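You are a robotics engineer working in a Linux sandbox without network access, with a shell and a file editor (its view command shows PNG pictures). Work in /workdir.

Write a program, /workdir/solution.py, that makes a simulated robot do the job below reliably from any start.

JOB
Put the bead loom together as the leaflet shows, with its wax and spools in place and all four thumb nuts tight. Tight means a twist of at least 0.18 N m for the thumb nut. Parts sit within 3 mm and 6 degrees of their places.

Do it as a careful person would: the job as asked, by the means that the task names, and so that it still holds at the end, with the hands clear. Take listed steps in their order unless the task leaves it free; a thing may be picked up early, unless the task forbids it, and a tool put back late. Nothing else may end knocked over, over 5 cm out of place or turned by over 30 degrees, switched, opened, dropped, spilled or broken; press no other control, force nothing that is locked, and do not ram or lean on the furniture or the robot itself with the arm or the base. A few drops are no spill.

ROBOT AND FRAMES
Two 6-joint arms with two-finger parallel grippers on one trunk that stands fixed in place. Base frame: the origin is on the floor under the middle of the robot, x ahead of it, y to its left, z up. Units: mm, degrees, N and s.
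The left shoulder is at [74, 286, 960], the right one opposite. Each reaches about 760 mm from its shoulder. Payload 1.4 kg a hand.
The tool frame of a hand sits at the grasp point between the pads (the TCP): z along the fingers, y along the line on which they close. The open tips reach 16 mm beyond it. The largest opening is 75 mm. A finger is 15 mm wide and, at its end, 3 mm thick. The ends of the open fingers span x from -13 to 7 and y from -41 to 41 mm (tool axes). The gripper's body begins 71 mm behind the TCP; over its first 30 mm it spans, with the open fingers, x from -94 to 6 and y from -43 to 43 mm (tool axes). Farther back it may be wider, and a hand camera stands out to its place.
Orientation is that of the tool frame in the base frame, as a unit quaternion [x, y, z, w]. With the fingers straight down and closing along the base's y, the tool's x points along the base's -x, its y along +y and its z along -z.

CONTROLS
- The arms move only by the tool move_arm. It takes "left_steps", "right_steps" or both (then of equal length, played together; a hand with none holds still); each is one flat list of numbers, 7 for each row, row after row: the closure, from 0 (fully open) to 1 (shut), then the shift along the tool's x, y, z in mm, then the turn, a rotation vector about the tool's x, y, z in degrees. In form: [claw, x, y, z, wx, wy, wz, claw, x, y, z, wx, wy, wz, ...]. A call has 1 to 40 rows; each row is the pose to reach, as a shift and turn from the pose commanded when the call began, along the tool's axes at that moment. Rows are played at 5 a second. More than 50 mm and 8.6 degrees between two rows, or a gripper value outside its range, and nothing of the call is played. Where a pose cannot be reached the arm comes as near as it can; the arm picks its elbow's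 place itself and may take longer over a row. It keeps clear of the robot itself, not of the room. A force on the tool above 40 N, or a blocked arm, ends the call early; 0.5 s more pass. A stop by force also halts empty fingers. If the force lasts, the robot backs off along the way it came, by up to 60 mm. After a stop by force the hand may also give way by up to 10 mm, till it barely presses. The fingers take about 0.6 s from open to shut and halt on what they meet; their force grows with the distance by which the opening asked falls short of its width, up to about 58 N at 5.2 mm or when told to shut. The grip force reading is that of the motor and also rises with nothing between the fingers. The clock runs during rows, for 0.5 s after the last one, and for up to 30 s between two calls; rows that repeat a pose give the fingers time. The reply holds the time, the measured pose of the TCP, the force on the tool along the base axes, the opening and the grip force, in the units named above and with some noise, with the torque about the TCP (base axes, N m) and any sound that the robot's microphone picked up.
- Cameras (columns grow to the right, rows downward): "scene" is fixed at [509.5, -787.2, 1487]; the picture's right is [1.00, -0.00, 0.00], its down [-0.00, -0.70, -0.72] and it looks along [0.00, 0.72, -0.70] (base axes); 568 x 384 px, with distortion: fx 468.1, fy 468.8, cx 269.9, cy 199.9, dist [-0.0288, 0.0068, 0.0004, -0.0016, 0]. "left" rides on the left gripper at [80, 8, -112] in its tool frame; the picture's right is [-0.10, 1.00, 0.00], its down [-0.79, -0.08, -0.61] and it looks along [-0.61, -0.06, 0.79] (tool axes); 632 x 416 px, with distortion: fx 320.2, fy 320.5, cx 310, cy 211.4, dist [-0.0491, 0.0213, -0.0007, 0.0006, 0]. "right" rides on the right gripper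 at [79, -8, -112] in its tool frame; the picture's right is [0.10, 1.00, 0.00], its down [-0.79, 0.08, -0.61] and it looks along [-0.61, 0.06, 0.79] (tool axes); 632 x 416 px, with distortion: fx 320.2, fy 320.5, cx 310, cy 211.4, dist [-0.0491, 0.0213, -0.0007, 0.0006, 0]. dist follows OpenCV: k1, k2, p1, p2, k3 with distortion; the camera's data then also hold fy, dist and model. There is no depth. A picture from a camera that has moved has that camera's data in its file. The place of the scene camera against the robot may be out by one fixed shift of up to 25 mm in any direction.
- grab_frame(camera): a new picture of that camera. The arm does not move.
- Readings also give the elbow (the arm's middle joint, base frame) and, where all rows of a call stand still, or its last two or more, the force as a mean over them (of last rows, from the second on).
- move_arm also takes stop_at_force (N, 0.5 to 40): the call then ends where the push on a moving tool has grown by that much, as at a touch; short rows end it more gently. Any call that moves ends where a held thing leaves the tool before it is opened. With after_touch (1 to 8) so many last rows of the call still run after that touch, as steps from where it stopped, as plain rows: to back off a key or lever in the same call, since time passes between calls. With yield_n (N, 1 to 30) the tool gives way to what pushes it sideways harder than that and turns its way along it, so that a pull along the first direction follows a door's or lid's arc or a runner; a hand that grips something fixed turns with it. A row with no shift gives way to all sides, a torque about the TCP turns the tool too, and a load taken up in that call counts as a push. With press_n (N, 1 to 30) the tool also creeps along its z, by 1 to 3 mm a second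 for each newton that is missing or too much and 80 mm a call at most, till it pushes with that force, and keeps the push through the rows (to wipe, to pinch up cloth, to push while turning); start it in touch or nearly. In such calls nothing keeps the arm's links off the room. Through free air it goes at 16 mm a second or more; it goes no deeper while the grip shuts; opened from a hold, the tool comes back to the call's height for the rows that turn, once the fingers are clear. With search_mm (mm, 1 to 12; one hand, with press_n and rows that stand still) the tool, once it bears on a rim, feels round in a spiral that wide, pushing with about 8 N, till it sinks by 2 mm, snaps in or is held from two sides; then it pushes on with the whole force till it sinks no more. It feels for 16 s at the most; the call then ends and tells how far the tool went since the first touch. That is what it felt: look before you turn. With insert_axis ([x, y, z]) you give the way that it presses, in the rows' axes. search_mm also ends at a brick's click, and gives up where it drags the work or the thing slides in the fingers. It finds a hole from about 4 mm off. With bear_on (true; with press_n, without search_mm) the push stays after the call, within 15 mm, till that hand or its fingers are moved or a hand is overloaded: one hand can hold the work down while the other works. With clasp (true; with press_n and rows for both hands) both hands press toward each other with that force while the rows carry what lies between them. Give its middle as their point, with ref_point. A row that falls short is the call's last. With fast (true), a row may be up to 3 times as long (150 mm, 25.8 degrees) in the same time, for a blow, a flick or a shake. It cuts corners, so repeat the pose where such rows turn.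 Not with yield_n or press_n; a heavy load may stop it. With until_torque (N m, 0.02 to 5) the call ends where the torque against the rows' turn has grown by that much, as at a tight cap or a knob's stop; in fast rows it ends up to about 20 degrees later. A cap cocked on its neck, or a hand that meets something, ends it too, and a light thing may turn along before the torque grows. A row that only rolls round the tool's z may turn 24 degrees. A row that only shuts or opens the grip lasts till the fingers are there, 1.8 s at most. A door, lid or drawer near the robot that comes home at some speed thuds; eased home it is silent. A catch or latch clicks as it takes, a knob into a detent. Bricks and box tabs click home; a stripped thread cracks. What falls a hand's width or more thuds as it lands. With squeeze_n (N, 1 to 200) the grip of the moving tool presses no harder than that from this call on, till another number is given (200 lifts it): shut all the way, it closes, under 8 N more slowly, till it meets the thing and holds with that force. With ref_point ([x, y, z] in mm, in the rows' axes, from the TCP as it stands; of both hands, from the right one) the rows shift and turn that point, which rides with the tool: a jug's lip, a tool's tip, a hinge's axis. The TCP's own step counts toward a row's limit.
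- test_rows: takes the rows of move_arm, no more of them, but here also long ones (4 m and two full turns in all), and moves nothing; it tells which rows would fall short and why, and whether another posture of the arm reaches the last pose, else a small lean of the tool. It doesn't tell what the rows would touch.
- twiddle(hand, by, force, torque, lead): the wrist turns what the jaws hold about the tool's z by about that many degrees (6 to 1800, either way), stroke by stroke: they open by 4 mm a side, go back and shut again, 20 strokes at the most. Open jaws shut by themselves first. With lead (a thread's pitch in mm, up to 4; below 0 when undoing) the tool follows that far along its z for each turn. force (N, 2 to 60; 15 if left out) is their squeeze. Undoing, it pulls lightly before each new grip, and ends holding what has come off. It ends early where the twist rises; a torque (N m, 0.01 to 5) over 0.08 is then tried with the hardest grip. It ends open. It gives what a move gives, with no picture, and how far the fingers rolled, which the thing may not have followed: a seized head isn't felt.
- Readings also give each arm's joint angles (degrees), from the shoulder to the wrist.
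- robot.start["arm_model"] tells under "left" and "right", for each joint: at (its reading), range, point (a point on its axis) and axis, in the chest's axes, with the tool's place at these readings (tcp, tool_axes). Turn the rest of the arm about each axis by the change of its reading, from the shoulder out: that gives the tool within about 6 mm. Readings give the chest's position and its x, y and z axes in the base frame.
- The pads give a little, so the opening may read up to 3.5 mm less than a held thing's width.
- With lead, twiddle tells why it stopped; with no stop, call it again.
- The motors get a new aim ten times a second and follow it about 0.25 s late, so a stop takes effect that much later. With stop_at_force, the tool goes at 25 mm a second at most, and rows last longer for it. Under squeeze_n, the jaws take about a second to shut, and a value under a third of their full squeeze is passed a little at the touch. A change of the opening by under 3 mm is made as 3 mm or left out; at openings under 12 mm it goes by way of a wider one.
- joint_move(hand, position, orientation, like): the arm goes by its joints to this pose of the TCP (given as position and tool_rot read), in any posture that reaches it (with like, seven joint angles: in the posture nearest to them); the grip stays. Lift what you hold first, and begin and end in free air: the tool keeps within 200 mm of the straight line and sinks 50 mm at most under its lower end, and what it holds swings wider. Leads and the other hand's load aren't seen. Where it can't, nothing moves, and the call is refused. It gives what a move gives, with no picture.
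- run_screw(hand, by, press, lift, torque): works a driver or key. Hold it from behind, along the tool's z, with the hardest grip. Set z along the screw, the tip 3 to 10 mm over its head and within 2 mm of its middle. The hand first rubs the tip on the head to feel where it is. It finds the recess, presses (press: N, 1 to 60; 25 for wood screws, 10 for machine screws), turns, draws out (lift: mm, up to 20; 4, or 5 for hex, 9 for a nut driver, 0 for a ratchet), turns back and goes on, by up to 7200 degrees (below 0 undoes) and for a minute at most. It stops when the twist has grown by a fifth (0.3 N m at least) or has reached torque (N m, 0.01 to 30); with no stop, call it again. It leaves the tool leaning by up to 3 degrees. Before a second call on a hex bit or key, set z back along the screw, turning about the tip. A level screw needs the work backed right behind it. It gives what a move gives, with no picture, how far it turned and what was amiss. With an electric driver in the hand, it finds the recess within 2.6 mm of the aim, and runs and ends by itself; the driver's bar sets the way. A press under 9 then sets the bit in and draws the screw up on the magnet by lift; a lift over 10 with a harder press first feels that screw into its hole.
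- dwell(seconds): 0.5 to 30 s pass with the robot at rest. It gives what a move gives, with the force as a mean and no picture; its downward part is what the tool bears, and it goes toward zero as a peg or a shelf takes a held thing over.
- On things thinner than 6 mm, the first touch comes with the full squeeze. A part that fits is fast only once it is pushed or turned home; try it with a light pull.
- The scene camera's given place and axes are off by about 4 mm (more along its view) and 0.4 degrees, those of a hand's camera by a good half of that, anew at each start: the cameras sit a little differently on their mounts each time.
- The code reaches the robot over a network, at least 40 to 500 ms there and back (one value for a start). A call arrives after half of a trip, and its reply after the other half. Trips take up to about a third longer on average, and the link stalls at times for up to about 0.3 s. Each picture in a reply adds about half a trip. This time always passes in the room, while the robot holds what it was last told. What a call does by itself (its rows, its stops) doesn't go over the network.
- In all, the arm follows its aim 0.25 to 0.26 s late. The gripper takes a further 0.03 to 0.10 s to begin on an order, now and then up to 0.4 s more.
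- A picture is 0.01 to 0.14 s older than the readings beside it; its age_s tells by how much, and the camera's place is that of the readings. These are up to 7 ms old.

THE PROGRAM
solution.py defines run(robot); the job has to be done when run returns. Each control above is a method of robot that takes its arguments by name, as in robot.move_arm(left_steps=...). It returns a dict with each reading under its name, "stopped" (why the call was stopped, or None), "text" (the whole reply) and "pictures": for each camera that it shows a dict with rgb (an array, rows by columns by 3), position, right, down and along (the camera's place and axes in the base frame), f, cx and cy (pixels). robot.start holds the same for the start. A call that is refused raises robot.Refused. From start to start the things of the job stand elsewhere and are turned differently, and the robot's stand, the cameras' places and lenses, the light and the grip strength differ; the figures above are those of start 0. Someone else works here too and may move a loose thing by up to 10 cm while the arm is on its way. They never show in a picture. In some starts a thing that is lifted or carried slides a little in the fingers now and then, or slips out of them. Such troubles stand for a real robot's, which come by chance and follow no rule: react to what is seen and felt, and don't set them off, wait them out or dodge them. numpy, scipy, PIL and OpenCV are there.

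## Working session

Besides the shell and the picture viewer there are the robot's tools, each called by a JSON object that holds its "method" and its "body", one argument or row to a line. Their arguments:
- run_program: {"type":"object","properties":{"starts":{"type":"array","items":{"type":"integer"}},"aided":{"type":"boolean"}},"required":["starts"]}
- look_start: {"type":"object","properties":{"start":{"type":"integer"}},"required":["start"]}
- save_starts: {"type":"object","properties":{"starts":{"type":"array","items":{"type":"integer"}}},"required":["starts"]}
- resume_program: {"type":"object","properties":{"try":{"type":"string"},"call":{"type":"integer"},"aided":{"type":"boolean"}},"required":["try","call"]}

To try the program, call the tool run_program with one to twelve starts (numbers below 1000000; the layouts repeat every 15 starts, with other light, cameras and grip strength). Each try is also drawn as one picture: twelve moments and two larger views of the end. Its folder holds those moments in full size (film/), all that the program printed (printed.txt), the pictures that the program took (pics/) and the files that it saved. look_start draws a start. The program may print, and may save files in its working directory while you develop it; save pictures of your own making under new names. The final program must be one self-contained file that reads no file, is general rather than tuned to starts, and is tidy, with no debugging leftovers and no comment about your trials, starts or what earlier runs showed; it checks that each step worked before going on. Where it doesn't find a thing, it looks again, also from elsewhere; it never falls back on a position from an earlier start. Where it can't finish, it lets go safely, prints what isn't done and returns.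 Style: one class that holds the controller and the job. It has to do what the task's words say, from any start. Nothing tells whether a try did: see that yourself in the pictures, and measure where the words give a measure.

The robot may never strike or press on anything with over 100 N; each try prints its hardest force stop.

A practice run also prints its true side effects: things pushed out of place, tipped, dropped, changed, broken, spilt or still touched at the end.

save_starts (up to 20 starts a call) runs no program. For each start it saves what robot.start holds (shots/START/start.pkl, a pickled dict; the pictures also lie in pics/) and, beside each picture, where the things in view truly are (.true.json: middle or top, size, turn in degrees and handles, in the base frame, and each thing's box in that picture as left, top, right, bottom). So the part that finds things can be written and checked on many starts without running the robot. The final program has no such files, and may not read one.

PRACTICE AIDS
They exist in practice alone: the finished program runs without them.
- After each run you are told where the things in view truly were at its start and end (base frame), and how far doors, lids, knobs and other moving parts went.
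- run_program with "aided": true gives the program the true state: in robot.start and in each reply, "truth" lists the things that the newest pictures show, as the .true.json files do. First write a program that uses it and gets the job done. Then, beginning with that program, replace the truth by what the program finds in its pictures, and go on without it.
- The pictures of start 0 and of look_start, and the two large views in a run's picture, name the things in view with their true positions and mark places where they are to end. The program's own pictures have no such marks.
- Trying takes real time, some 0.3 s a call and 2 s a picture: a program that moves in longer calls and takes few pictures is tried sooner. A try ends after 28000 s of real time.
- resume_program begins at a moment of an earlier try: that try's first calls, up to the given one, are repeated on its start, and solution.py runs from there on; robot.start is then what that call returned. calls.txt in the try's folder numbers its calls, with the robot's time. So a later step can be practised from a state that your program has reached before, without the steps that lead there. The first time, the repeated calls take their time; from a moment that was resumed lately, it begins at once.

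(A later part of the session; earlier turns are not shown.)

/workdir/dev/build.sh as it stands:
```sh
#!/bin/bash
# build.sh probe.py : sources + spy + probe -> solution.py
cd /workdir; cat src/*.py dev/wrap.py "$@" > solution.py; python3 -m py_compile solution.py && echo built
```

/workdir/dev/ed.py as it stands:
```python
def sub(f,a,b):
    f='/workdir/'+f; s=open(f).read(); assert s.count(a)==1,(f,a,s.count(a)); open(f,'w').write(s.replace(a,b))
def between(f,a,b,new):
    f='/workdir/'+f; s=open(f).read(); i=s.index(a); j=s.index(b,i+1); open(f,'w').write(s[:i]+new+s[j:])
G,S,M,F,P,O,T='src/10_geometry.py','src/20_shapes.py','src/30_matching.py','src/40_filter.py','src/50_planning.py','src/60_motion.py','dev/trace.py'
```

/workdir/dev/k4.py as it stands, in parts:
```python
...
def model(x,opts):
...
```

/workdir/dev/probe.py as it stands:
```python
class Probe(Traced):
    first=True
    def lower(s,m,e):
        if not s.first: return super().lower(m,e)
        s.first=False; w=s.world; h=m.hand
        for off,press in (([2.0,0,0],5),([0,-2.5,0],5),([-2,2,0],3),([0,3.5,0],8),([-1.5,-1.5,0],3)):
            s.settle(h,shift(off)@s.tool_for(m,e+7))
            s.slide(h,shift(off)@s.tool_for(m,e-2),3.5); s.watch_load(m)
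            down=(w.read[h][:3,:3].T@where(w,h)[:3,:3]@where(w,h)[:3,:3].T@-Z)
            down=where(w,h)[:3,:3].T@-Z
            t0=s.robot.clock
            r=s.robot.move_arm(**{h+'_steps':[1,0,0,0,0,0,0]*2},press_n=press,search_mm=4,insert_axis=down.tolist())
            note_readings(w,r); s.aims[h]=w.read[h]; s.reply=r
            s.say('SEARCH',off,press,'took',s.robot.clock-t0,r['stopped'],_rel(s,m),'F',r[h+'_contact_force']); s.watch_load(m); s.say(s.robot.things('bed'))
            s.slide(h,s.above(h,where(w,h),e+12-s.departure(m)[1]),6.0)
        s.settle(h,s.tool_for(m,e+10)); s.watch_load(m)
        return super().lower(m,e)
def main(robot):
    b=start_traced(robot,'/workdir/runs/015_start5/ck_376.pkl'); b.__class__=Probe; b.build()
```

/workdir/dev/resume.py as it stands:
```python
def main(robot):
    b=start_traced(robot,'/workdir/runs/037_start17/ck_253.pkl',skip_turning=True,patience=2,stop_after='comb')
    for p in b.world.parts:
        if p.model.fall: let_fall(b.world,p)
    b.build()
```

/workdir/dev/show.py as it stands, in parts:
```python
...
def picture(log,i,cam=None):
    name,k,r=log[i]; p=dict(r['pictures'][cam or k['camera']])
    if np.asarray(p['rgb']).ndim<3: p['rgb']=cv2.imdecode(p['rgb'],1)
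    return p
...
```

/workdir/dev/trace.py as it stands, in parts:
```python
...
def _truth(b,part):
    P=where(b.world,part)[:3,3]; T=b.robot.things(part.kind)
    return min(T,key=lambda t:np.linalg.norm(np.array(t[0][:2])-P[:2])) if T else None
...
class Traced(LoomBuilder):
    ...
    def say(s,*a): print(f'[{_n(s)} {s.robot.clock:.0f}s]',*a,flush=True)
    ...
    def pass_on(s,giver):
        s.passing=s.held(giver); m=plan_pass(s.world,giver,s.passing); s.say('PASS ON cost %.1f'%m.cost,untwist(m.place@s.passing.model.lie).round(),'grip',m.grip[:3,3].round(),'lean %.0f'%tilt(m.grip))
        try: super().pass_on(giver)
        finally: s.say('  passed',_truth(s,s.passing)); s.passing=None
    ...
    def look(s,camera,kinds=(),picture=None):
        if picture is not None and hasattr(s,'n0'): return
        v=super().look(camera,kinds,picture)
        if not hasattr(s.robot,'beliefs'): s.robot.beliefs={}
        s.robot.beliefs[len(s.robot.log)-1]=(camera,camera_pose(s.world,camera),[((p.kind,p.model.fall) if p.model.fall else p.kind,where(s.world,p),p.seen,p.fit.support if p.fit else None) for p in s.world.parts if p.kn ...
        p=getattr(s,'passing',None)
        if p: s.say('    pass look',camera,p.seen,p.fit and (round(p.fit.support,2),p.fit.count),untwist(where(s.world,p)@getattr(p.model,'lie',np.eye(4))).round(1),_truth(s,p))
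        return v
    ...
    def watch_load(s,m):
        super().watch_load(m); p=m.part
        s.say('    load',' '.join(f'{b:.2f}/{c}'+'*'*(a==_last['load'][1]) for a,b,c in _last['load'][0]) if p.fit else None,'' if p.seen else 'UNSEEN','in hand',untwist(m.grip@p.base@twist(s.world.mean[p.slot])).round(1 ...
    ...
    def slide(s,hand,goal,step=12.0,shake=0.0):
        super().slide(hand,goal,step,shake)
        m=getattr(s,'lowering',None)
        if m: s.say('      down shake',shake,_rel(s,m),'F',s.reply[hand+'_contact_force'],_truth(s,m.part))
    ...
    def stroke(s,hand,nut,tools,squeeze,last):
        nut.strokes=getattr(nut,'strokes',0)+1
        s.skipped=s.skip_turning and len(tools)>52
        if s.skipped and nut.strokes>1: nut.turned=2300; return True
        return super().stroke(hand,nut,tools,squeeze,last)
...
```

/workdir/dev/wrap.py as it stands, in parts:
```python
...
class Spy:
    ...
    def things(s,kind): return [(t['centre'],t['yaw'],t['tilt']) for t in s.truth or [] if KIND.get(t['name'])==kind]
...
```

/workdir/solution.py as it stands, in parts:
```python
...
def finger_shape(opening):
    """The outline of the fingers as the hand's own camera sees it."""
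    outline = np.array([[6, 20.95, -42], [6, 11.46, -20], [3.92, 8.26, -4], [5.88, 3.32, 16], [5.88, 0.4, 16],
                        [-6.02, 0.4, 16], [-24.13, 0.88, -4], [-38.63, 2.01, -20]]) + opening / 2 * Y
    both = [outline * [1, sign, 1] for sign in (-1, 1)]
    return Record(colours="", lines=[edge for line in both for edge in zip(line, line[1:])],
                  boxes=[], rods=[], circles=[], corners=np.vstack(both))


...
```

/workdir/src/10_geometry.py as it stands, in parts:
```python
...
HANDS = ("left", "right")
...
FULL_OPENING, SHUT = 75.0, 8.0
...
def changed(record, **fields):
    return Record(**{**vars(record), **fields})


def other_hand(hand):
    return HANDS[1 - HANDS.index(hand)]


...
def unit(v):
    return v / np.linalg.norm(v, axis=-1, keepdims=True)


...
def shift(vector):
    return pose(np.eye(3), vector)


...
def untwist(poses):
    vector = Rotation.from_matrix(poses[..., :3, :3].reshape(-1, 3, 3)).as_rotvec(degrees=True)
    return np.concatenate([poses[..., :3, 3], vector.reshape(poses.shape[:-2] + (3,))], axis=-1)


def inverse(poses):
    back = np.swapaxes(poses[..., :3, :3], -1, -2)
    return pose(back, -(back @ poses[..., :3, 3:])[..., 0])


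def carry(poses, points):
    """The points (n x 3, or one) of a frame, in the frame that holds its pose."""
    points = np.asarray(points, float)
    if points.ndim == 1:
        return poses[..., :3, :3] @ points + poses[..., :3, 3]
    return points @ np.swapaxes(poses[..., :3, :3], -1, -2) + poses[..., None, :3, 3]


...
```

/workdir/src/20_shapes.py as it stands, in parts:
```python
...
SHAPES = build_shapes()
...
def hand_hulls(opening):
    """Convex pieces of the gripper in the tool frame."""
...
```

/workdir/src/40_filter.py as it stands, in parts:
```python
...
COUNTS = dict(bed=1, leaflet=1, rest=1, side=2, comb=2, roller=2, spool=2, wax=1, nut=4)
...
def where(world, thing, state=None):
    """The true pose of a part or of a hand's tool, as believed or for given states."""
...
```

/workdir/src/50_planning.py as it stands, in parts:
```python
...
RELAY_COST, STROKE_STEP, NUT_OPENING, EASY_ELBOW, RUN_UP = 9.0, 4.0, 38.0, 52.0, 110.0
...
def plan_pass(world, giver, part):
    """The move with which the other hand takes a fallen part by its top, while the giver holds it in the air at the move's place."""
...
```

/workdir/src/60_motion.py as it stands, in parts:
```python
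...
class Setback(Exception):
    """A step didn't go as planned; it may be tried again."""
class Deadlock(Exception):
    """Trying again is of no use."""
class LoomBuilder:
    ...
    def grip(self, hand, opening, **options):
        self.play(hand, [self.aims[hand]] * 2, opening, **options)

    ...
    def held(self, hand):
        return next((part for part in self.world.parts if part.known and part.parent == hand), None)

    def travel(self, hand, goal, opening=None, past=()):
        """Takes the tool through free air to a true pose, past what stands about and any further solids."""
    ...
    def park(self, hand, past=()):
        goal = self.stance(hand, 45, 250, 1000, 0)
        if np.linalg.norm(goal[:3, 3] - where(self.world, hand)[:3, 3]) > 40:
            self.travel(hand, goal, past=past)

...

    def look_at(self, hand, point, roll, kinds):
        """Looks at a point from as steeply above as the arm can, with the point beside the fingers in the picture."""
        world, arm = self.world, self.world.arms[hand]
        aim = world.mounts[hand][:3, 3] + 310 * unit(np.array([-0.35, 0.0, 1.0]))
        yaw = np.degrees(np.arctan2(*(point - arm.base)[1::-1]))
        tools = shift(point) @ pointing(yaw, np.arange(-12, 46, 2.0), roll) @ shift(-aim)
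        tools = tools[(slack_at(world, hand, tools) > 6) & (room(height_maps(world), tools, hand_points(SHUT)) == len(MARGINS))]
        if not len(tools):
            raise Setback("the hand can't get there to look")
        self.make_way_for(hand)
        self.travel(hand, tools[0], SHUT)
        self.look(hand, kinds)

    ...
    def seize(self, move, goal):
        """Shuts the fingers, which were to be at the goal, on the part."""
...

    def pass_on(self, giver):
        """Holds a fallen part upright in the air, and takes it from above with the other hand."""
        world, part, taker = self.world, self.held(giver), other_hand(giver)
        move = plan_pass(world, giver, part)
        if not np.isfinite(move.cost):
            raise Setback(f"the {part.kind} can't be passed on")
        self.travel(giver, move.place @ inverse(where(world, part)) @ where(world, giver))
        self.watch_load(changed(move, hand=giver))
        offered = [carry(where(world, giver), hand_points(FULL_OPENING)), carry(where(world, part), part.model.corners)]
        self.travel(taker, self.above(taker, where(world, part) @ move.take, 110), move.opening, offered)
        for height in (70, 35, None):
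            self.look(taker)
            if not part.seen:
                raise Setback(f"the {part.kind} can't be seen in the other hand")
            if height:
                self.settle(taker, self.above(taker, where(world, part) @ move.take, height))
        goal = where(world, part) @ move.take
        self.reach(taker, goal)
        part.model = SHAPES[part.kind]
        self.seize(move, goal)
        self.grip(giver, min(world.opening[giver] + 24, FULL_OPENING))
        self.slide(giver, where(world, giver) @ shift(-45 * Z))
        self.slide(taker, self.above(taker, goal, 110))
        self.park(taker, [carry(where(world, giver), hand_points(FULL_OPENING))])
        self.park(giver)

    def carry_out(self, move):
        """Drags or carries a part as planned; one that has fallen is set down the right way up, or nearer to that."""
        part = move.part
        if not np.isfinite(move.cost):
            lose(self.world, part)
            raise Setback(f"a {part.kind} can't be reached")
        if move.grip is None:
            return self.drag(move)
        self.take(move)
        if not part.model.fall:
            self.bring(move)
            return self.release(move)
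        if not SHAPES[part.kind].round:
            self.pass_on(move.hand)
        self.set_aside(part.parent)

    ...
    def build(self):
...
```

```bash
cd /workdir/dev && cat > /tmp/e.py <<'EOF'
from ed import *
between(O,'    def pass_on(self, giver):','    def carry_out(','''    def pass_on(self, giver):
        """Holds a fallen part out in the air, and takes it by its top with the other hand."""
        def solids():
            return [carry(where(world, giver), hull) for hull in hand_hulls(world.opening[giver])]

        world, part, taker = self.world, self.held(giver), other_hand(giver)
        move = plan_pass(world, giver, part)
        if not np.isfinite(move.cost):
            raise Setback(f"the {part.kind} can't be passed on")
        self.travel(giver, move.place @ inverse(where(world, part)) @ where(world, giver))
        self.watch_load(changed(move, hand=giver))
        self.travel(taker, where(world, part) @ move.take @ shift(-RUN_UP * Z), move.opening,
                    solids() + [carry(where(world, part), part.model.corners)])
        for back in (65, 32, 0):
            self.look(taker)
            if not part.seen:
                raise Setback(f"the {part.kind} can't be seen in the other hand")
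            goal = where(world, part) @ move.take @ shift(-back * Z)
            (self.settle if back else self.reach)(taker, goal)
        part.model = SHAPES[part.kind]
        self.seize(move, goal)
        self.grip(giver, min(world.opening[giver] + 24, FULL_OPENING))
        self.slide(giver, where(world, giver) @ shift(-RUN_UP / 2 * Z))
        self.slide(taker, goal @ shift(-RUN_UP * Z))
        self.watch_load(move)
        self.park(taker, solids())
        self.park(giver)

''')
sub(T,"untwist(m.place@s.passing.model.lie).round()","m.place[:3,3].round(),(m.place@m.take)[:3,2].round(1)")
EOF
PYTHONPATH=. python3 /tmp/e.py; cd ..; echo "def main(robot): start_traced(robot,'/workdir/runs/039_start17/ck_278.pkl',skip_turning=True,patience=1,stop_after='comb').build()" > dev/resume.py; dev/build.sh dev/trace.py dev/resume.py
```

```text
built
```

{"method": "resume_program", "body": {
  "try": "039_start17",
  "call": 278,
  "aided": true
}}

```text
start 17: the program ran to its end; ended at 627 s after 96 calls; force stops 0; side effects: none; picture: runs/040_start17/film.png
truly, at the start (base frame, mm): loom bed middle [453.0, -17.0, 784.0], turned -41.0 degrees; thread wax middle [652.0, -390.0, 750.0], turned 45.0 degrees; warp spool middle [653.0, -100.0, 760.0], turned -63.0 degrees; loom side middle [560.0, 146.0, 763.0], turned 139.0 degrees; warp roller middle [266.0, 207.0, 763.0], turned -39.0 degrees; comb bar middle [706.0, -283.0, 749.0], turned -24.0 degrees; warp spool middle [571.0, -333.0, 760.0], turned 131.0 degrees; loom side middle [620.0, 7.0, 763.0], turned -44.0 degrees; warp roller middle [313.0, 170.0, 763.0], turned -39.0 degrees; comb bar middle [675.0, -223.0, 749.0], turned -45.0 degrees; thumb nut middle [515.0, -228.0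, 748.0], turned 165.0 degrees; thumb nut middle [563.0, -256.0, 748.0], turned -68.0 degrees; thumb nut middle [471.0, 145.0, 748.0], turned 71.0 degrees; thumb nut middle [634.0, -342.0, 748.0], turned 143.0 degrees; roller rest middle [289.0, 189.0, 753.0], turned -39.0 degrees; leaflet middle [629.0, 297.0, 873.0], turned -43.0 degrees
truly, at the end (base frame, mm): loom bed middle [453.0, -17.0, 784.0], turned -41.0 degrees; thread wax middle [453.0, -16.0, 768.0], turned 90.0 degrees; warp spool middle [489.0, -49.0, 778.0], turned -60.0 degrees; loom side middle [420.0, -55.0, 781.0], turned 138.0 degrees; warp roller middle [365.0, 60.0, 789.0], turned -42.0 degrees; comb bar middle [513.0, -71.0, 813.0], turned -42.0 degrees; warp spool middle [416.0, 16.0, 778.0], turned 174.0 degrees; loom side middle [487.0, 20.0, 781.0], turned -42.0 degrees; warp roller middle [541.0, -96.0, 789.0], turned -42.0 degrees; comb bar middle [394.0, 35.0, 813.0], turned 139.0 degrees; thumb nut middle [515.0, -228.0, 748.0], turned 165.0 degrees; thumb nut middle [563.0, -257.0, 748.0], turned -66.0 degrees; thumb nut middle [471.0, 145.0, 748.0], turned 71.0 degrees; thumb nut middle [634.0, -342.0, 748.0], turned 143.0 degrees; sealed bead pot middle [389.0, 615.0, 779.0], turned -45.0 degrees; sealed bead pot middle [460.0, 559.0, 779.0], turned -45.0 degrees
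[69] move_arm stopped in row 6 (right hand): the held thing left the tool; the commanded pose is now the measured one ['stopped in row 6 (right hand):
Setback: the arm was stopped.
Not done: 4 x nut not in place; 4 x nut not tight.
real time 143 cpu 22
```

```bash
cd /workdir; cut -c1-240 runs/040_start17/trace.txt | grep -v "CHECK\|SEARCH"| head -50
```

```text
RESUMED 278
[278 0s] TAKE comb152 right cost 0.5 lean 0 grip [50. -0. 21.] askew [-0.  0.] at [ 386. -167.  740.] -> SPOT  true ([388.0, -165.0, 748.0], 42.0, 152)
        align 0.41 -> 0.66 [-0.9  1.3  0.5 -0.5  0.1  0.2] 512
[284 473s]   reached in 2 bed65 com77 err [ 0.9 -0.8  0.6] elbow 117
[287 476s]     load 0.78/105* 0.77/107 0.78/108  in hand [ 0.5 -0.2 -0.4  0.1 -0.6  0.3] rel  bed 0.64 ([386.0, -166.0, 795.0], 42.0, 153)
[287 476s]   taken, width 24.1 ([386.0, -166.0, 795.0], 42.0, 153)
[287 476s] PASS ON cost 6.0 [494.  91. 968.] [ 0.3 -0.9 -0.4] grip [45.  0. 20.] lean 20
[289 483s]     pass look right True (np.float64(0.74), 103) [496.5  73.6 965.7 -74.6  67.1 100.2] ([495.0, 81.0, 966.0], -157.0, 84)
[289 483s]     load 0.74/103* 0.74/104 0.76/103  in hand [  84.4    0.3  -16.7  -32.     1.  -177. ] rel  bed None ([495.0, 81.0, 966.0], -157.0, 84)
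[291 488s]     pass look left True (np.float64(0.71), 65) [496.5  73.4 965.7 -74.7  66.9 100.1] ([495.0, 81.0, 966.0], -157.0, 84)
[293 493s]       settled in 2 F [-0.9, 0.1, -1.0]
[294 493s]     pass look left True (np.float64(0.72), 83) [496.9  73.3 965.8 -74.6  66.9 100.1] ([495.0, 81.0, 966.0], -157.0, 84)
[296 496s]     pass look left True (np.float64(0.71), 99) [497.1  73.  966.  -74.5  66.8 100.2] ([495.0, 81.0, 966.0], -157.0, 84)
[299 501s]   reached in 3 com82 com71 err [0.7 0.6 0.4] elbow 85
[304 508s]     pass look left True (np.float64(0.67), 169) [ 469.5  168.4 1008.6  -58.1  -63.2  -41.8] ([467.0, 175.0, 1009.0], -157.0, 83)
[304 508s]     load 0.67/169* 0.68/172 0.67/171  in hand [ 0.2 -0.2  0.1 -0.4  0.3  0.4] rel  bed None ([467.0, 175.0, 1009.0], -157.0, 83)
[306 519s]   passed ([214.0, 450.0, 971.0], -46.0, 20)
[306 519s] SET ASIDE left
[308 522s]     load 0.62/245* 0.62/244 0.61/244  in hand  rel [ 0.5 -0.  28.6] a0.8 bed None ([243.0, 465.0, 776.0], -123.0, 1)
[310 526s]     load 0.60/244* 0.61/245 0.61/241  in hand  rel [ 2.5  0.1 10.2] a0.6 bed None ([245.0, 465.0, 758.0], -123.0, 1)
[311 527s]       down shake 0.0 [ 0.3 -0.4  2.9] a0.3 F [5.8, 2.1, -3.0] ([242.0, 465.0, 750.0], -123.0, 2)
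[312 528s]       down shake 0.0 [-1.7 -0.4  0.9] a0.2 F [-1.9, -1.2, 4.3] ([241.0, 466.0, 749.0], -123.0, 1)
[315 531s]   released res78 com72 ([241.0, 466.0, 749.0], -123.0, 0) bed [([453.0, -17.0, 784.0], -41.0, 0)]
[315 531s] TAKE comb left cost 1.2 lean 0 grip [-3.  0. 19.] askew [0. 0.] at [240. 467. 739.] -> seat [-80.   0.] true ([241.0, 466.0, 749.0], -123.0, 0)
[320 538s]   reached in 1 bed70 res80 com71 err [0.2 0.2 1.1] elbow 137
[323 541s]     load 0.63/266* 0.63/265 0.63/268  in hand [-0.1  0.1 -0.6  0.4  0.5  0. ] rel [219.3 399.3 -22.6] a81.6 bed 0.70 ([240.0, 465.0, 790.0], -123.0, 0)
[323 541s]   taken, width 21.1 ([240.0, 465.0, 790.0], -123.0, 0)
[325 548s]     load 0.60/266* 0.61/267 0.62/268  in hand [-0.1  0.1 -0.6  0.5  0.4 -0. ] rel [-0.7  4.8 53.1] a0.4 bed 0.66 ([390.0, 40.0, 866.0], 139.0, 1)
[327 551s]     load 0.65/263* 0.66/267 0.65/267  in hand [-0.1  0.1 -0.5  0.5  0.5 -0. ] rel [-1.4  2.  35.5] a0.4 bed 0.64 ([391.0, 37.0, 848.0], 138.0, 1)
[329 554s]     load 0.65/267* 0.66/267 0.66/266  in hand [-0.2  0.1 -0.5  0.6  0.6 -0.1] rel [ 0.4 -2.3 37.6] a0.0 bed 0.65 ([396.0, 36.0, 850.0], 138.0, 1)
[330 556s]       down shake 0.0 [ 2.3  2.9 27.9] a0.4 F [5.7, -4.8, -0.8] ([392.0, 39.0, 840.0], 138.0, 2)
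[331 558s]       down shake 0.0 [ 0.7 -0.6 21.8] a0.2 F [-5.7, 5.5, 0.6] ([394.0, 37.0, 835.0], 138.0, 1)
[332 558s]       down shake 0.0 [-0.3 -1.2 15.9] a0.3 F [5.9, -4.7, 0.5] ([394.0, 36.0, 829.0], 138.0, 1)
[333 560s]       down shake 0.0 [-0.6 -0.7  3.4] a0.2 F [-0.6, 1.1, 1.3] ([394.0, 36.0, 817.0], 138.0, 1)
[334 561s]       down shake 0.0 [-0.9 -1.3 -0.2] a0.3 F [-4.4, 4.2, 4.0] ([394.0, 35.0, 813.0], 139.0, 1)
[337 564s]   released bed64 res82 nut67 ([394.0, 35.0, 813.0], 139.0, 0) bed [([453.0, -17.0, 784.0], -41.0, 0)]
[337 564s] TAKE comb right cost 7.3 lean 50 grip [-25.   0.  18.] askew [-30.   0.] at [ 707. -285.  740.] -> seat [80.  0.] true ([706.0, -283.0, 749.0], -24.0, 0)
        align 0.43 -> 0.67 [-0.8  2.2  1.8 -0.1  0.2 -0.1] 89
[345 580s]   reached in 2 com71 nut72 err [1.1 0.4 2. ] elbow 60
      [69] move_arm stopped in row 6 (right hand): the held thing left the tool; the commanded pose is now the measured one ['stopped in row 6 (right hand): the held thing left the tool; the commanded pose is now the measured one']
Setback: the arm was stopped.
[351 592s]   searched [(0, [716.0, -286.0, 740.0], -143, np.float64(0.76))] [([715.0, -285.0, 749.0], -53.0, 0), ([394.0, 35.0, 813.0], 139.0, 0)]
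[351 592s] TAKE comb right cost 5.3 lean 50 grip [-25.   0.  18.] askew [-0.  0.] at [ 716. -286.  740.] -> seat [80.  0.] true ([715.0, -285.0, 749.0], -53.0, 0)
        align 0.46 -> 0.65 [ 0.5  1.1  0.1  0.   0.2 -0.3] 157
[357 601s]   reached in 2 com69 nut71 err [-1.  -0.1 -1.2] elbow 60
[360 604s]     load 0.71/82* 0.69/82 0.69/82  in hand [ 0.8 -0.   2.3  0.1  0.1  0.2] rel [ -29.9 -292.1  -34.1] a11.8 bed None ([711.0, -285.0, 781.0], -54.0, 2)
[360 604s]   taken, width 21.1 ([711.0, -285.0, 781.0], -54.0, 2)
[362 608s]     load 0.68/82* 0.69/82 0.67/82  in hand [ 0.5 -0.1  2.4  0.2  0.2  0.2] rel [-2.1 -0.1 48.1] a1.1 bed 0.67 ([511.0, -72.0, 860.0], -42.0, 1)
[364 612s]     load 0.70/82* 0.71/81 0.70/83  in hand [ 0.4 -0.1  2.3  0.2  0.3  0.2] rel [-1.3  1.5 34.3] a0.7 bed 0.66 ([511.0, -71.0, 847.0], -42.0, 1)
[365 614s]       down shake 0.0 [ 0.8 -1.6 28.4] a0.2 F [-0.8, 0.3, 1.3] ([513.0, -70.0, 841.0], -42.0, 0)
```

```bash
cd /workdir/dev && cat > /tmp/e.py <<'EOF'
from ed import *
sub(O,'''    def look_at(self, hand, point, roll, kinds):
        """Looks at a point from as steeply above as the arm can, with the point beside the fingers in the picture."""''','''    def look_at(self, hand, point, roll, kinds, distance=310.0, lean=-12.0):
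        """Looks at a point, which shows beside the fingers in the picture; the hand leans more if the arm needs that."""''')
sub(O,"+ 310 * unit(","+ distance * unit(")
sub(O,"np.arange(-12, 46, 2.0), roll)","np.arange(lean, 46, 2.0), roll)")
EOF
PYTHONPATH=. python3 /tmp/e.py; cat > drops.py <<'EOF'

class Dropping(Traced):
    drops={}; drop_row=None; bringing=False; extra=True; budget=14
    def bring(s,m):
        s.bringing=m.parent is not None
        try: super().bring(m)
        finally: s.bringing=False
    def travel(s,hand,goal,opening=None,past=()):
        load=s.held(hand)
        if load and s.bringing and s.drops.get(load.kind,0)>0:
            s.drops[load.kind]-=1; s.drop_row=int(np.random.default_rng(int(abs(goal[0,3])*1000)).integers(1,12))
        super().travel(hand,goal,opening,past)
    def play(s,hand,aims,openings=None,**o):
        if not s.drop_row: return super().play(hand,aims,openings,**o)
        k=min(s.drop_row,len(aims)-1); s.drop_row=None; aims=np.concatenate([aims,aims[-1:],aims[-1:]])[:k+3]; p=s.held(hand)
        super().play(hand,aims,np.r_[[0.0]*k,[s.world.opening[hand]+10]*3]); super().play(hand,[aims[-1]]*5,0.0)
        at=where(s.world,p)[:3,3].round(); s.robot.grab_frame(camera='scene')
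        s.say('DROPPED',p.kind,'row',k,'at',at,'in bed',carry(inverse(where(s.world,s.world.bed)),at).round(),'->',_truth(s,p)); return False
    def search(s,kind,found):
        if found(): return
        super().search(kind,found)
        for p in s.world.parts:
            if s.extra and p.kind==kind and p.dropped and p.known and p.parent is None and kind in('nut','comb','wax'):
                at=where(s.world,p)[:3,3]; hand=min(HANDS,key=lambda h:np.linalg.norm(s.world.arms[h].base-at))
                for d in (310,220):
                    with suppress(Setback): s.look_at(hand,at,0,[],d,14); s.say('  EXTRA',kind,d,p.model.fall,_truth(s,p))
    def advance(s,kind):
        s.spent=getattr(s,'spent',{}); s.spent[kind]=s.spent.get(kind,0)+1
        try:
            if s.spent[kind]>s.budget+3*COUNTS[kind]+(20 if kind=='nut' else 0): raise Deadlock('budget')
            if s.searches[kind]: raise Deadlock('not found')
            return super().advance(kind)
        except Deadlock as e:
            s.say('NOTE ABANDONED',kind,e,s.robot.things(kind))
            if kind in('side','comb'): raise
            return False
def main(robot):
    b=Dropping(robot); b.skip_turning=True; b.patience=30; b.drops=dict(wax=2,spool=2,side=2,roller=2,comb=2,nut=4); b.build()
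EOF
cd ..; sed -i 's/s.skipped=s.skip_turning and len(tools)>52/s.skipped=s.skip_turning and (len(tools)>52 or hasattr(s,"drops"))/' dev/trace.py; dev/build.sh dev/trace.py dev/drops.py
```

```text
built
```

{"method": "run_program", "body": {
  "starts": [36,37,38,39,40,41],
  "aided": true
}}

```text
start 36: the program ran to its end; ended at 0 s after 0 calls; force stops 0; side effects: none; picture: runs/041_start36/film.png
truly, at the start (base frame, mm): loom bed middle [465.0, 147.0, 784.0], turned 90.0 degrees; thread wax middle [299.0, 181.0, 750.0], turned -136.0 degrees; warp spool middle [443.0, -202.0, 760.0], turned -39.0 degrees; loom side middle [633.0, 282.0, 763.0], turned -104.0 degrees; warp roller middle [477.0, 470.0, 763.0], turned -89.0 degrees; comb bar middle [450.0, -86.0, 749.0], turned -47.0 degrees; warp spool middle [336.0, -8.0, 760.0], turned -2.0 degrees; loom side middle [631.0, -14.0, 763.0], turned -94.0 degrees; warp roller middle [478.0, 410.0, 763.0], turned -89.0 degrees; comb bar middle [545.0, -173.0, 749.0], turned -16.0 degrees; thumb nut middle [264.0, -12.0, 748.0], turned 54.0 degrees; thumb nut middle [305.0, -77.0, 748.0], turned 151.0 degrees; thumb nut middle [299.0, 275.0, 748.0], turned 69.0 degrees; thumb nut middle [412.0, -276.0, 748.0], turned -105.0 degrees; roller rest middle [478.0, 441.0, 753.0], turned -89.0 degrees
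truly, at the end (base frame, mm): loom bed middle [465.0, 147.0, 784.0], turned 90.0 degrees; thread wax middle [299.0, 181.0, 750.0], turned -136.0 degrees; warp spool middle [443.0, -202.0, 760.0], turned -39.0 degrees; loom side middle [633.0, 282.0, 763.0], turned -104.0 degrees; warp roller middle [477.0, 470.0, 763.0], turned -89.0 degrees; comb bar middle [450.0, -86.0, 749.0], turned -47.0 degrees; warp spool middle [336.0, -8.0, 760.0], turned -2.0 degrees; loom side middle [631.0, -14.0, 763.0], turned -94.0 degrees; warp roller middle [478.0, 410.0, 763.0], turned -89.0 degrees; comb bar middle [545.0, -173.0, 749.0], turned -16.0 degrees; thumb nut middle [264.0, -12.0, 748.0], turned 54.0 degrees; thumb nut middle [305.0, -77.0, 748.0], turned 151.0 degrees; thumb nut middle [299.0, 275.0, 748.0], turned 69.0 degrees; thumb nut middle [412.0, -276.0, 748.0], turned -105.0 degrees; roller rest middle [478.0, 441.0, 753.0], turned -89.0 degrees
File "solution.py", line 2085, in run
File "solution.py", line 2249, in main
File "solution.py", line 2046, in build
File "solution.py", line 2140, in look
File "solution.py", line 1641, in look
File "solution.py", line 843, in fit_fingers
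File "solution.py", line 645, in match
File "solution.py", line 480, in visible_edges
File "solution.py", line 390, in hides
AttributeError: 'types.SimpleNamespace' object has no attribute 'fall'
real time 3 cpu 2

start 37: the program ran to its end; ended at 0 s after 0 calls; force stops 0; side effects: none; picture: runs/041_start37/film.png
truly, at the start (base frame, mm): loom bed middle [454.0, 33.0, 784.0], turned 100.0 degrees; thread wax middle [411.0, -185.0, 750.0], turned 174.0 degrees; warp spool middle [314.0, -256.0, 760.0], turned -179.0 degrees; loom side middle [642.0, 334.0, 763.0], turned -90.0 degrees; warp roller middle [387.0, 318.0, 763.0], turned -95.0 degrees; comb bar middle [564.0, -342.0, 749.0], turned -87.0 degrees; warp spool middle [317.0, -130.0, 760.0], turned 138.0 degrees; loom side middle [598.0, -15.0, 763.0], turned 84.0 degrees; warp roller middle [382.0, 258.0, 763.0], turned -95.0 degrees; comb bar middle [612.0, -242.0, 749.0], turned 50.0 degrees; thumb nut middle [320.0, 88.0, 748.0], turned 180.0 degrees; thumb nut middle [540.0, 326.0, 748.0], turned -146.0 degrees; thumb nut middle [390.0, -248.0, 748.0], turned -107.0 degrees; thumb nut middle [661.0, -105.0, 748.0], turned 55.0 degrees; roller rest middle [385.0, 288.0, 753.0], turned -95.0 degrees
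truly, at the end (base frame, mm): loom bed middle [454.0, 33.0, 784.0], turned 100.0 degrees; thread wax middle [411.0, -185.0, 750.0], turned 174.0 degrees; warp spool middle [314.0, -256.0, 760.0], turned -179.0 degrees; loom side middle [642.0, 334.0, 763.0], turned -90.0 degrees; warp roller middle [387.0, 318.0, 763.0], turned -95.0 degrees; comb bar middle [564.0, -342.0, 749.0], turned -87.0 degrees; warp spool middle [317.0, -130.0, 760.0], turned 138.0 degrees; loom side middle [598.0, -15.0, 763.0], turned 84.0 degrees; warp roller middle [382.0, 258.0, 763.0], turned -95.0 degrees; comb bar middle [612.0, -242.0, 749.0], turned 50.0 degrees; thumb nut middle [320.0, 88.0, 748.0], turned 180.0 degrees; thumb nut middle [540.0, 326.0, 748.0], turned -146.0 degrees; thumb nut middle [390.0, -248.0, 748.0], turned -107.0 degrees; thumb nut middle [661.0, -105.0, 748.0], turned 55.0 degrees; roller rest middle [385.0, 288.0, 753.0], turned -95.0 degrees
File "solution.py", line 2085, in run
File "solution.py", line 2249, in main
File "solution.py", line 2046, in build
File "solution.py", line 2140, in look
File "solution.py", line 1641, in look
File "solution.py", line 843, in fit_fingers
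File "solution.py", line 645, in match
File "solution.py", line 480, in visible_edges
File "solution.py", line 390, in hides
AttributeError: 'types.SimpleNamespace' object has no attribute 'fall'
real time 3 cpu 2

start 38: the program ran to its end; ended at 0 s after 0 calls; force stops 0; side effects: none; picture: runs/041_start38/film.png
truly, at the start (base frame, mm): loom bed middle [460.0, 140.0, 784.0], turned -90.0 degrees; thread wax middle [377.0, -82.0, 750.0], turned -137.0 degrees; warp spool middle [301.0, -131.0, 760.0], turned 90.0 degrees; loom side middle [653.0, 301.0, 763.0], turned -98.0 degrees; warp roller middle [424.0, 475.0, 763.0], turned -87.0 degrees; comb bar middle [501.0, -78.0, 749.0], turned 90.0 degrees; warp spool middle [403.0, -272.0, 760.0], turned -92.0 degrees; loom side middle [648.0, -28.0, 763.0], turned -77.0 degrees; warp roller middle [428.0, 415.0, 763.0], turned -87.0 degrees; comb bar middle [500.0, -163.0, 749.0], turned -109.0 degrees; thumb nut middle [537.0, 344.0, 748.0], turned 90.0 degrees; thumb nut middle [353.0, 169.0, 748.0], turned -51.0 degrees; thumb nut middle [313.0, -2.0, 748.0], turned -114.0 degrees; thumb nut middle [350.0, 53.0, 748.0], turned -33.0 degrees; roller rest middle [426.0, 445.0, 753.0], turned -87.0 degrees
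truly, at the end (base frame, mm): loom bed middle [460.0, 140.0, 784.0], turned -90.0 degrees; thread wax middle [377.0, -82.0, 750.0], turned -137.0 degrees; warp spool middle [301.0, -131.0, 760.0], turned 90.0 degrees; loom side middle [653.0, 301.0, 763.0], turned -98.0 degrees; warp roller middle [424.0, 475.0, 763.0], turned -87.0 degrees; comb bar middle [501.0, -78.0, 749.0], turned 90.0 degrees; warp spool middle [403.0, -272.0, 760.0], turned -92.0 degrees; loom side middle [648.0, -28.0, 763.0], turned -77.0 degrees; warp roller middle [428.0, 415.0, 763.0], turned -87.0 degrees; comb bar middle [500.0, -163.0, 749.0], turned -109.0 degrees; thumb nut middle [537.0, 344.0, 748.0], turned 90.0 degrees; thumb nut middle [353.0, 169.0, 748.0], turned -51.0 degrees; thumb nut middle [313.0, -2.0, 748.0], turned -114.0 degrees; thumb nut middle [350.0, 53.0, 748.0], turned -33.0 degrees; roller rest middle [426.0, 445.0, 753.0], turned -87.0 degrees
File "solution.py", line 2085, in run
File "solution.py", line 2249, in main
File "solution.py", line 2046, in build
File "solution.py", line 2140, in look
File "solution.py", line 1641, in look
File "solution.py", line 843, in fit_fingers
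File "solution.py", line 645, in match
File "solution.py", line 480, in visible_edges
File "solution.py", line 390, in hides
AttributeError: 'types.SimpleNamespace' object has no attribute 'fall'
real time 2 cpu 2

start 39: the program ran to its end; ended at 0 s after 0 calls; force stops 0; side effects: none; picture: runs/041_start39/film.png
truly, at the start (base frame, mm): loom bed middle [397.0, 186.0, 784.0], turned -93.0 degrees; thread wax middle [264.0, -126.0, 750.0], turned 19.0 degrees; warp spool middle [283.0, 192.0, 760.0], turned -179.0 degrees; loom side middle [576.0, 355.0, 763.0], turned -79.0 degrees; warp roller middle [341.0, 501.0, 763.0], turned -72.0 degrees; comb bar middle [514.0, -153.0, 749.0], turned -12.0 degrees; warp spool middle [439.0, -8.0, 760.0], turned 177.0 degrees; loom side middle [589.0, -3.0, 763.0], turned -79.0 degrees; warp roller middle [360.0, 444.0, 763.0], turned -72.0 degrees; comb bar middle [444.0, -254.0, 749.0], turned -92.0 degrees; thumb nut middle [575.0, 173.0, 748.0], turned -129.0 degrees; thumb nut middle [275.0, 124.0, 748.0], turned -49.0 degrees; thumb nut middle [330.0, -91.0, 748.0], turned -174.0 degrees; thumb nut middle [316.0, -25.0, 748.0], turned -126.0 degrees; roller rest middle [350.0, 473.0, 753.0], turned -72.0 degrees
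truly, at the end (base frame, mm): loom bed middle [397.0, 186.0, 784.0], turned -93.0 degrees; thread wax middle [264.0, -126.0, 750.0], turned 19.0 degrees; warp spool middle [283.0, 192.0, 760.0], turned -179.0 degrees; loom side middle [576.0, 355.0, 763.0], turned -79.0 degrees; warp roller middle [341.0, 501.0, 763.0], turned -72.0 degrees; comb bar middle [514.0, -153.0, 749.0], turned -12.0 degrees; warp spool middle [439.0, -8.0, 760.0], turned 177.0 degrees; loom side middle [589.0, -3.0, 763.0], turned -79.0 degrees; warp roller middle [360.0, 444.0, 763.0], turned -72.0 degrees; comb bar middle [444.0, -254.0, 749.0], turned -92.0 degrees; thumb nut middle [575.0, 173.0, 748.0], turned -129.0 degrees; thumb nut middle [275.0, 124.0, 748.0], turned -49.0 degrees; thumb nut middle [330.0, -91.0, 748.0], turned -174.0 degrees; thumb nut middle [316.0, -25.0, 748.0], turned -126.0 degrees; roller rest middle [350.0, 473.0, 753.0], turned -72.0 degrees
File "solution.py", line 2085, in run
File "solution.py", line 2249, in main
File "solution.py", line 2046, in build
File "solution.py", line 2140, in look
File "solution.py", line 1641, in look
File "solution.py", line 843, in fit_fingers
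File "solution.py", line 645, in match
File "solution.py", line 480, in visible_edges
File "solution.py", line 390, in hides
AttributeError: 'types.SimpleNamespace' object has no attribute 'fall'
real time 3 cpu 2

start 40: the program ran to its end; ended at 0 s after 0 calls; force stops 0; side effects: none; picture: runs/041_start40/film.png
truly, at the start (base frame, mm): loom bed middle [423.0, 48.0, 784.0], turned -46.0 degrees; thread wax middle [468.0, -243.0, 750.0], turned 130.0 degrees; warp spool middle [482.0, -170.0, 760.0], turned 139.0 degrees; loom side middle [373.0, 300.0, 763.0], turned -60.0 degrees; warp roller middle [206.0, 214.0, 763.0], turned -53.0 degrees; comb bar middle [638.0, -69.0, 749.0], turned 27.0 degrees; warp spool middle [530.0, -261.0, 760.0], turned -78.0 degrees; loom side middle [620.0, 71.0, 763.0], turned 139.0 degrees; warp roller middle [243.0, 167.0, 763.0], turned -53.0 degrees; comb bar middle [599.0, -357.0, 749.0], turned -77.0 degrees; thumb nut middle [388.0, -68.0, 748.0], turned 41.0 degrees; thumb nut middle [264.0, -7.0, 748.0], turned 65.0 degrees; thumb nut middle [316.0, -100.0, 748.0], turned 18.0 degrees; thumb nut middle [582.0, -155.0, 748.0], turned 14.0 degrees; roller rest middle [224.0, 191.0, 753.0], turned -53.0 degrees; leaflet middle [680.0, 266.0, 873.0], turned -40.0 degrees
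truly, at the end (base frame, mm): loom bed middle [423.0, 48.0, 784.0], turned -46.0 degrees; thread wax middle [468.0, -243.0, 750.0], turned 130.0 degrees; warp spool middle [482.0, -170.0, 760.0], turned 139.0 degrees; loom side middle [373.0, 300.0, 763.0], turned -60.0 degrees; warp roller middle [206.0, 214.0, 763.0], turned -53.0 degrees; comb bar middle [638.0, -69.0, 749.0], turned 27.0 degrees; warp spool middle [530.0, -261.0, 760.0], turned -78.0 degrees; loom side middle [620.0, 71.0, 763.0], turned 139.0 degrees; warp roller middle [243.0, 167.0, 763.0], turned -53.0 degrees; comb bar middle [599.0, -357.0, 749.0], turned -77.0 degrees; thumb nut middle [388.0, -68.0, 748.0], turned 41.0 degrees; thumb nut middle [264.0, -7.0, 748.0], turned 65.0 degrees; thumb nut middle [316.0, -100.0, 748.0], turned 18.0 degrees; thumb nut middle [582.0, -155.0, 748.0], turned 14.0 degrees; roller rest middle [224.0, 191.0, 753.0], turned -53.0 degrees; leaflet middle [680.0, 266.0, 873.0], turned -40.0 degrees
File "solution.py", line 2085, in run
File "solution.py", line 2249, in main
File "solution.py", line 2046, in build
File "solution.py", line 2140, in look
File "solution.py", line 1641, in look
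File "solution.py", line 843, in fit_fingers
File "solution.py", line 645, in match
File "solution.py", line 480, in visible_edges
File "solution.py", line 390, in hides
AttributeError: 'types.SimpleNamespace' object has no attribute 'fall'
real time 3 cpu 2

start 41: the program ran to its end; ended at 0 s after 0 calls; force stops 0; side effects: none; picture: runs/041_start41/film.png
truly, at the start (base frame, mm): loom bed middle [410.0, -10.0, 784.0], turned -90.0 degrees; thread wax middle [255.0, -15.0, 750.0], turned -139.0 degrees; warp spool middle [359.0, -344.0, 760.0], turned 79.0 degrees; loom side middle [579.0, 248.0, 763.0], turned 59.0 degrees; warp roller middle [330.0, 322.0, 763.0], turned -81.0 degrees; comb bar middle [357.0, -438.0, 749.0], turned -139.0 degrees; warp spool middle [246.0, -249.0, 760.0], turned 147.0 degrees; loom side middle [527.0, -259.0, 763.0], turned -97.0 degrees; warp roller middle [339.0, 263.0, 763.0], turned -81.0 degrees; comb bar middle [624.0, -253.0, 749.0], turned -164.0 degrees; thumb nut middle [267.0, -141.0, 748.0], turned -174.0 degrees; thumb nut middle [250.0, -194.0, 748.0], turned 87.0 degrees; thumb nut middle [429.0, -208.0, 748.0], turned 37.0 degrees; thumb nut middle [345.0, -235.0, 748.0], turned 144.0 degrees; roller rest middle [334.0, 293.0, 753.0], turned -81.0 degrees
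truly, at the end (base frame, mm): loom bed middle [410.0, -10.0, 784.0], turned -90.0 degrees; thread wax middle [255.0, -15.0, 750.0], turned -139.0 degrees; warp spool middle [359.0, -344.0, 760.0], turned 79.0 degrees; loom side middle [579.0, 248.0, 763.0], turned 59.0 degrees; warp roller middle [330.0, 322.0, 763.0], turned -81.0 degrees; comb bar middle [357.0, -438.0, 749.0], turned -139.0 degrees; warp spool middle [246.0, -249.0, 760.0], turned 147.0 degrees; loom side middle [527.0, -259.0, 763.0], turned -97.0 degrees; warp roller middle [339.0, 263.0, 763.0], turned -81.0 degrees; comb bar middle [624.0, -253.0, 749.0], turned -164.0 degrees; thumb nut middle [267.0, -141.0, 748.0], turned -174.0 degrees; thumb nut middle [250.0, -194.0, 748.0], turned 87.0 degrees; thumb nut middle [429.0, -208.0, 748.0], turned 37.0 degrees; thumb nut middle [345.0, -235.0, 748.0], turned 144.0 degrees; roller rest middle [334.0, 293.0, 753.0], turned -81.0 degrees
File "solution.py", line 2085, in run
File "solution.py", line 2249, in main
File "solution.py", line 2046, in build
File "solution.py", line 2140, in look
File "solution.py", line 1641, in look
File "solution.py", line 843, in fit_fingers
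File "solution.py", line 645, in match
File "solution.py", line 480, in visible_edges
File "solution.py", line 390, in hides
AttributeError: 'types.SimpleNamespace' object has no attribute 'fall'
real time 1 cpu 2
```

```bash
cd /workdir/dev && cat > /tmp/e.py <<'EOF'
from ed import *
sub(S,"circles=[], corners=np.vstack(both))","circles=[], corners=np.vstack(both), fall=0)")
EOF
PYTHONPATH=. python3 /tmp/e.py; cat > smoke.py <<'EOF'
import pickle,os,sys
os.chdir('/tmp'); g={}; exec(compile(open('/workdir/solution.py').read(),'/workdir/solution.py','exec'),g)
class Moved(BaseException): pass
class R:
    start=pickle.load(open('/workdir/shots/1/start.pkl','rb'))
    class Refused(Exception): pass
    def move_arm(s,**k): raise Moved
try: g['run'](R())
except Moved: print('smoke ok')
EOF
sed -i 's/&& echo built/\&\& python3 dev\/smoke.py | tail -4/' build.sh; cd ..; dev/build.sh dev/trace.py dev/drops.py
```

```text
real time 5 cpu 7
smoke ok
```

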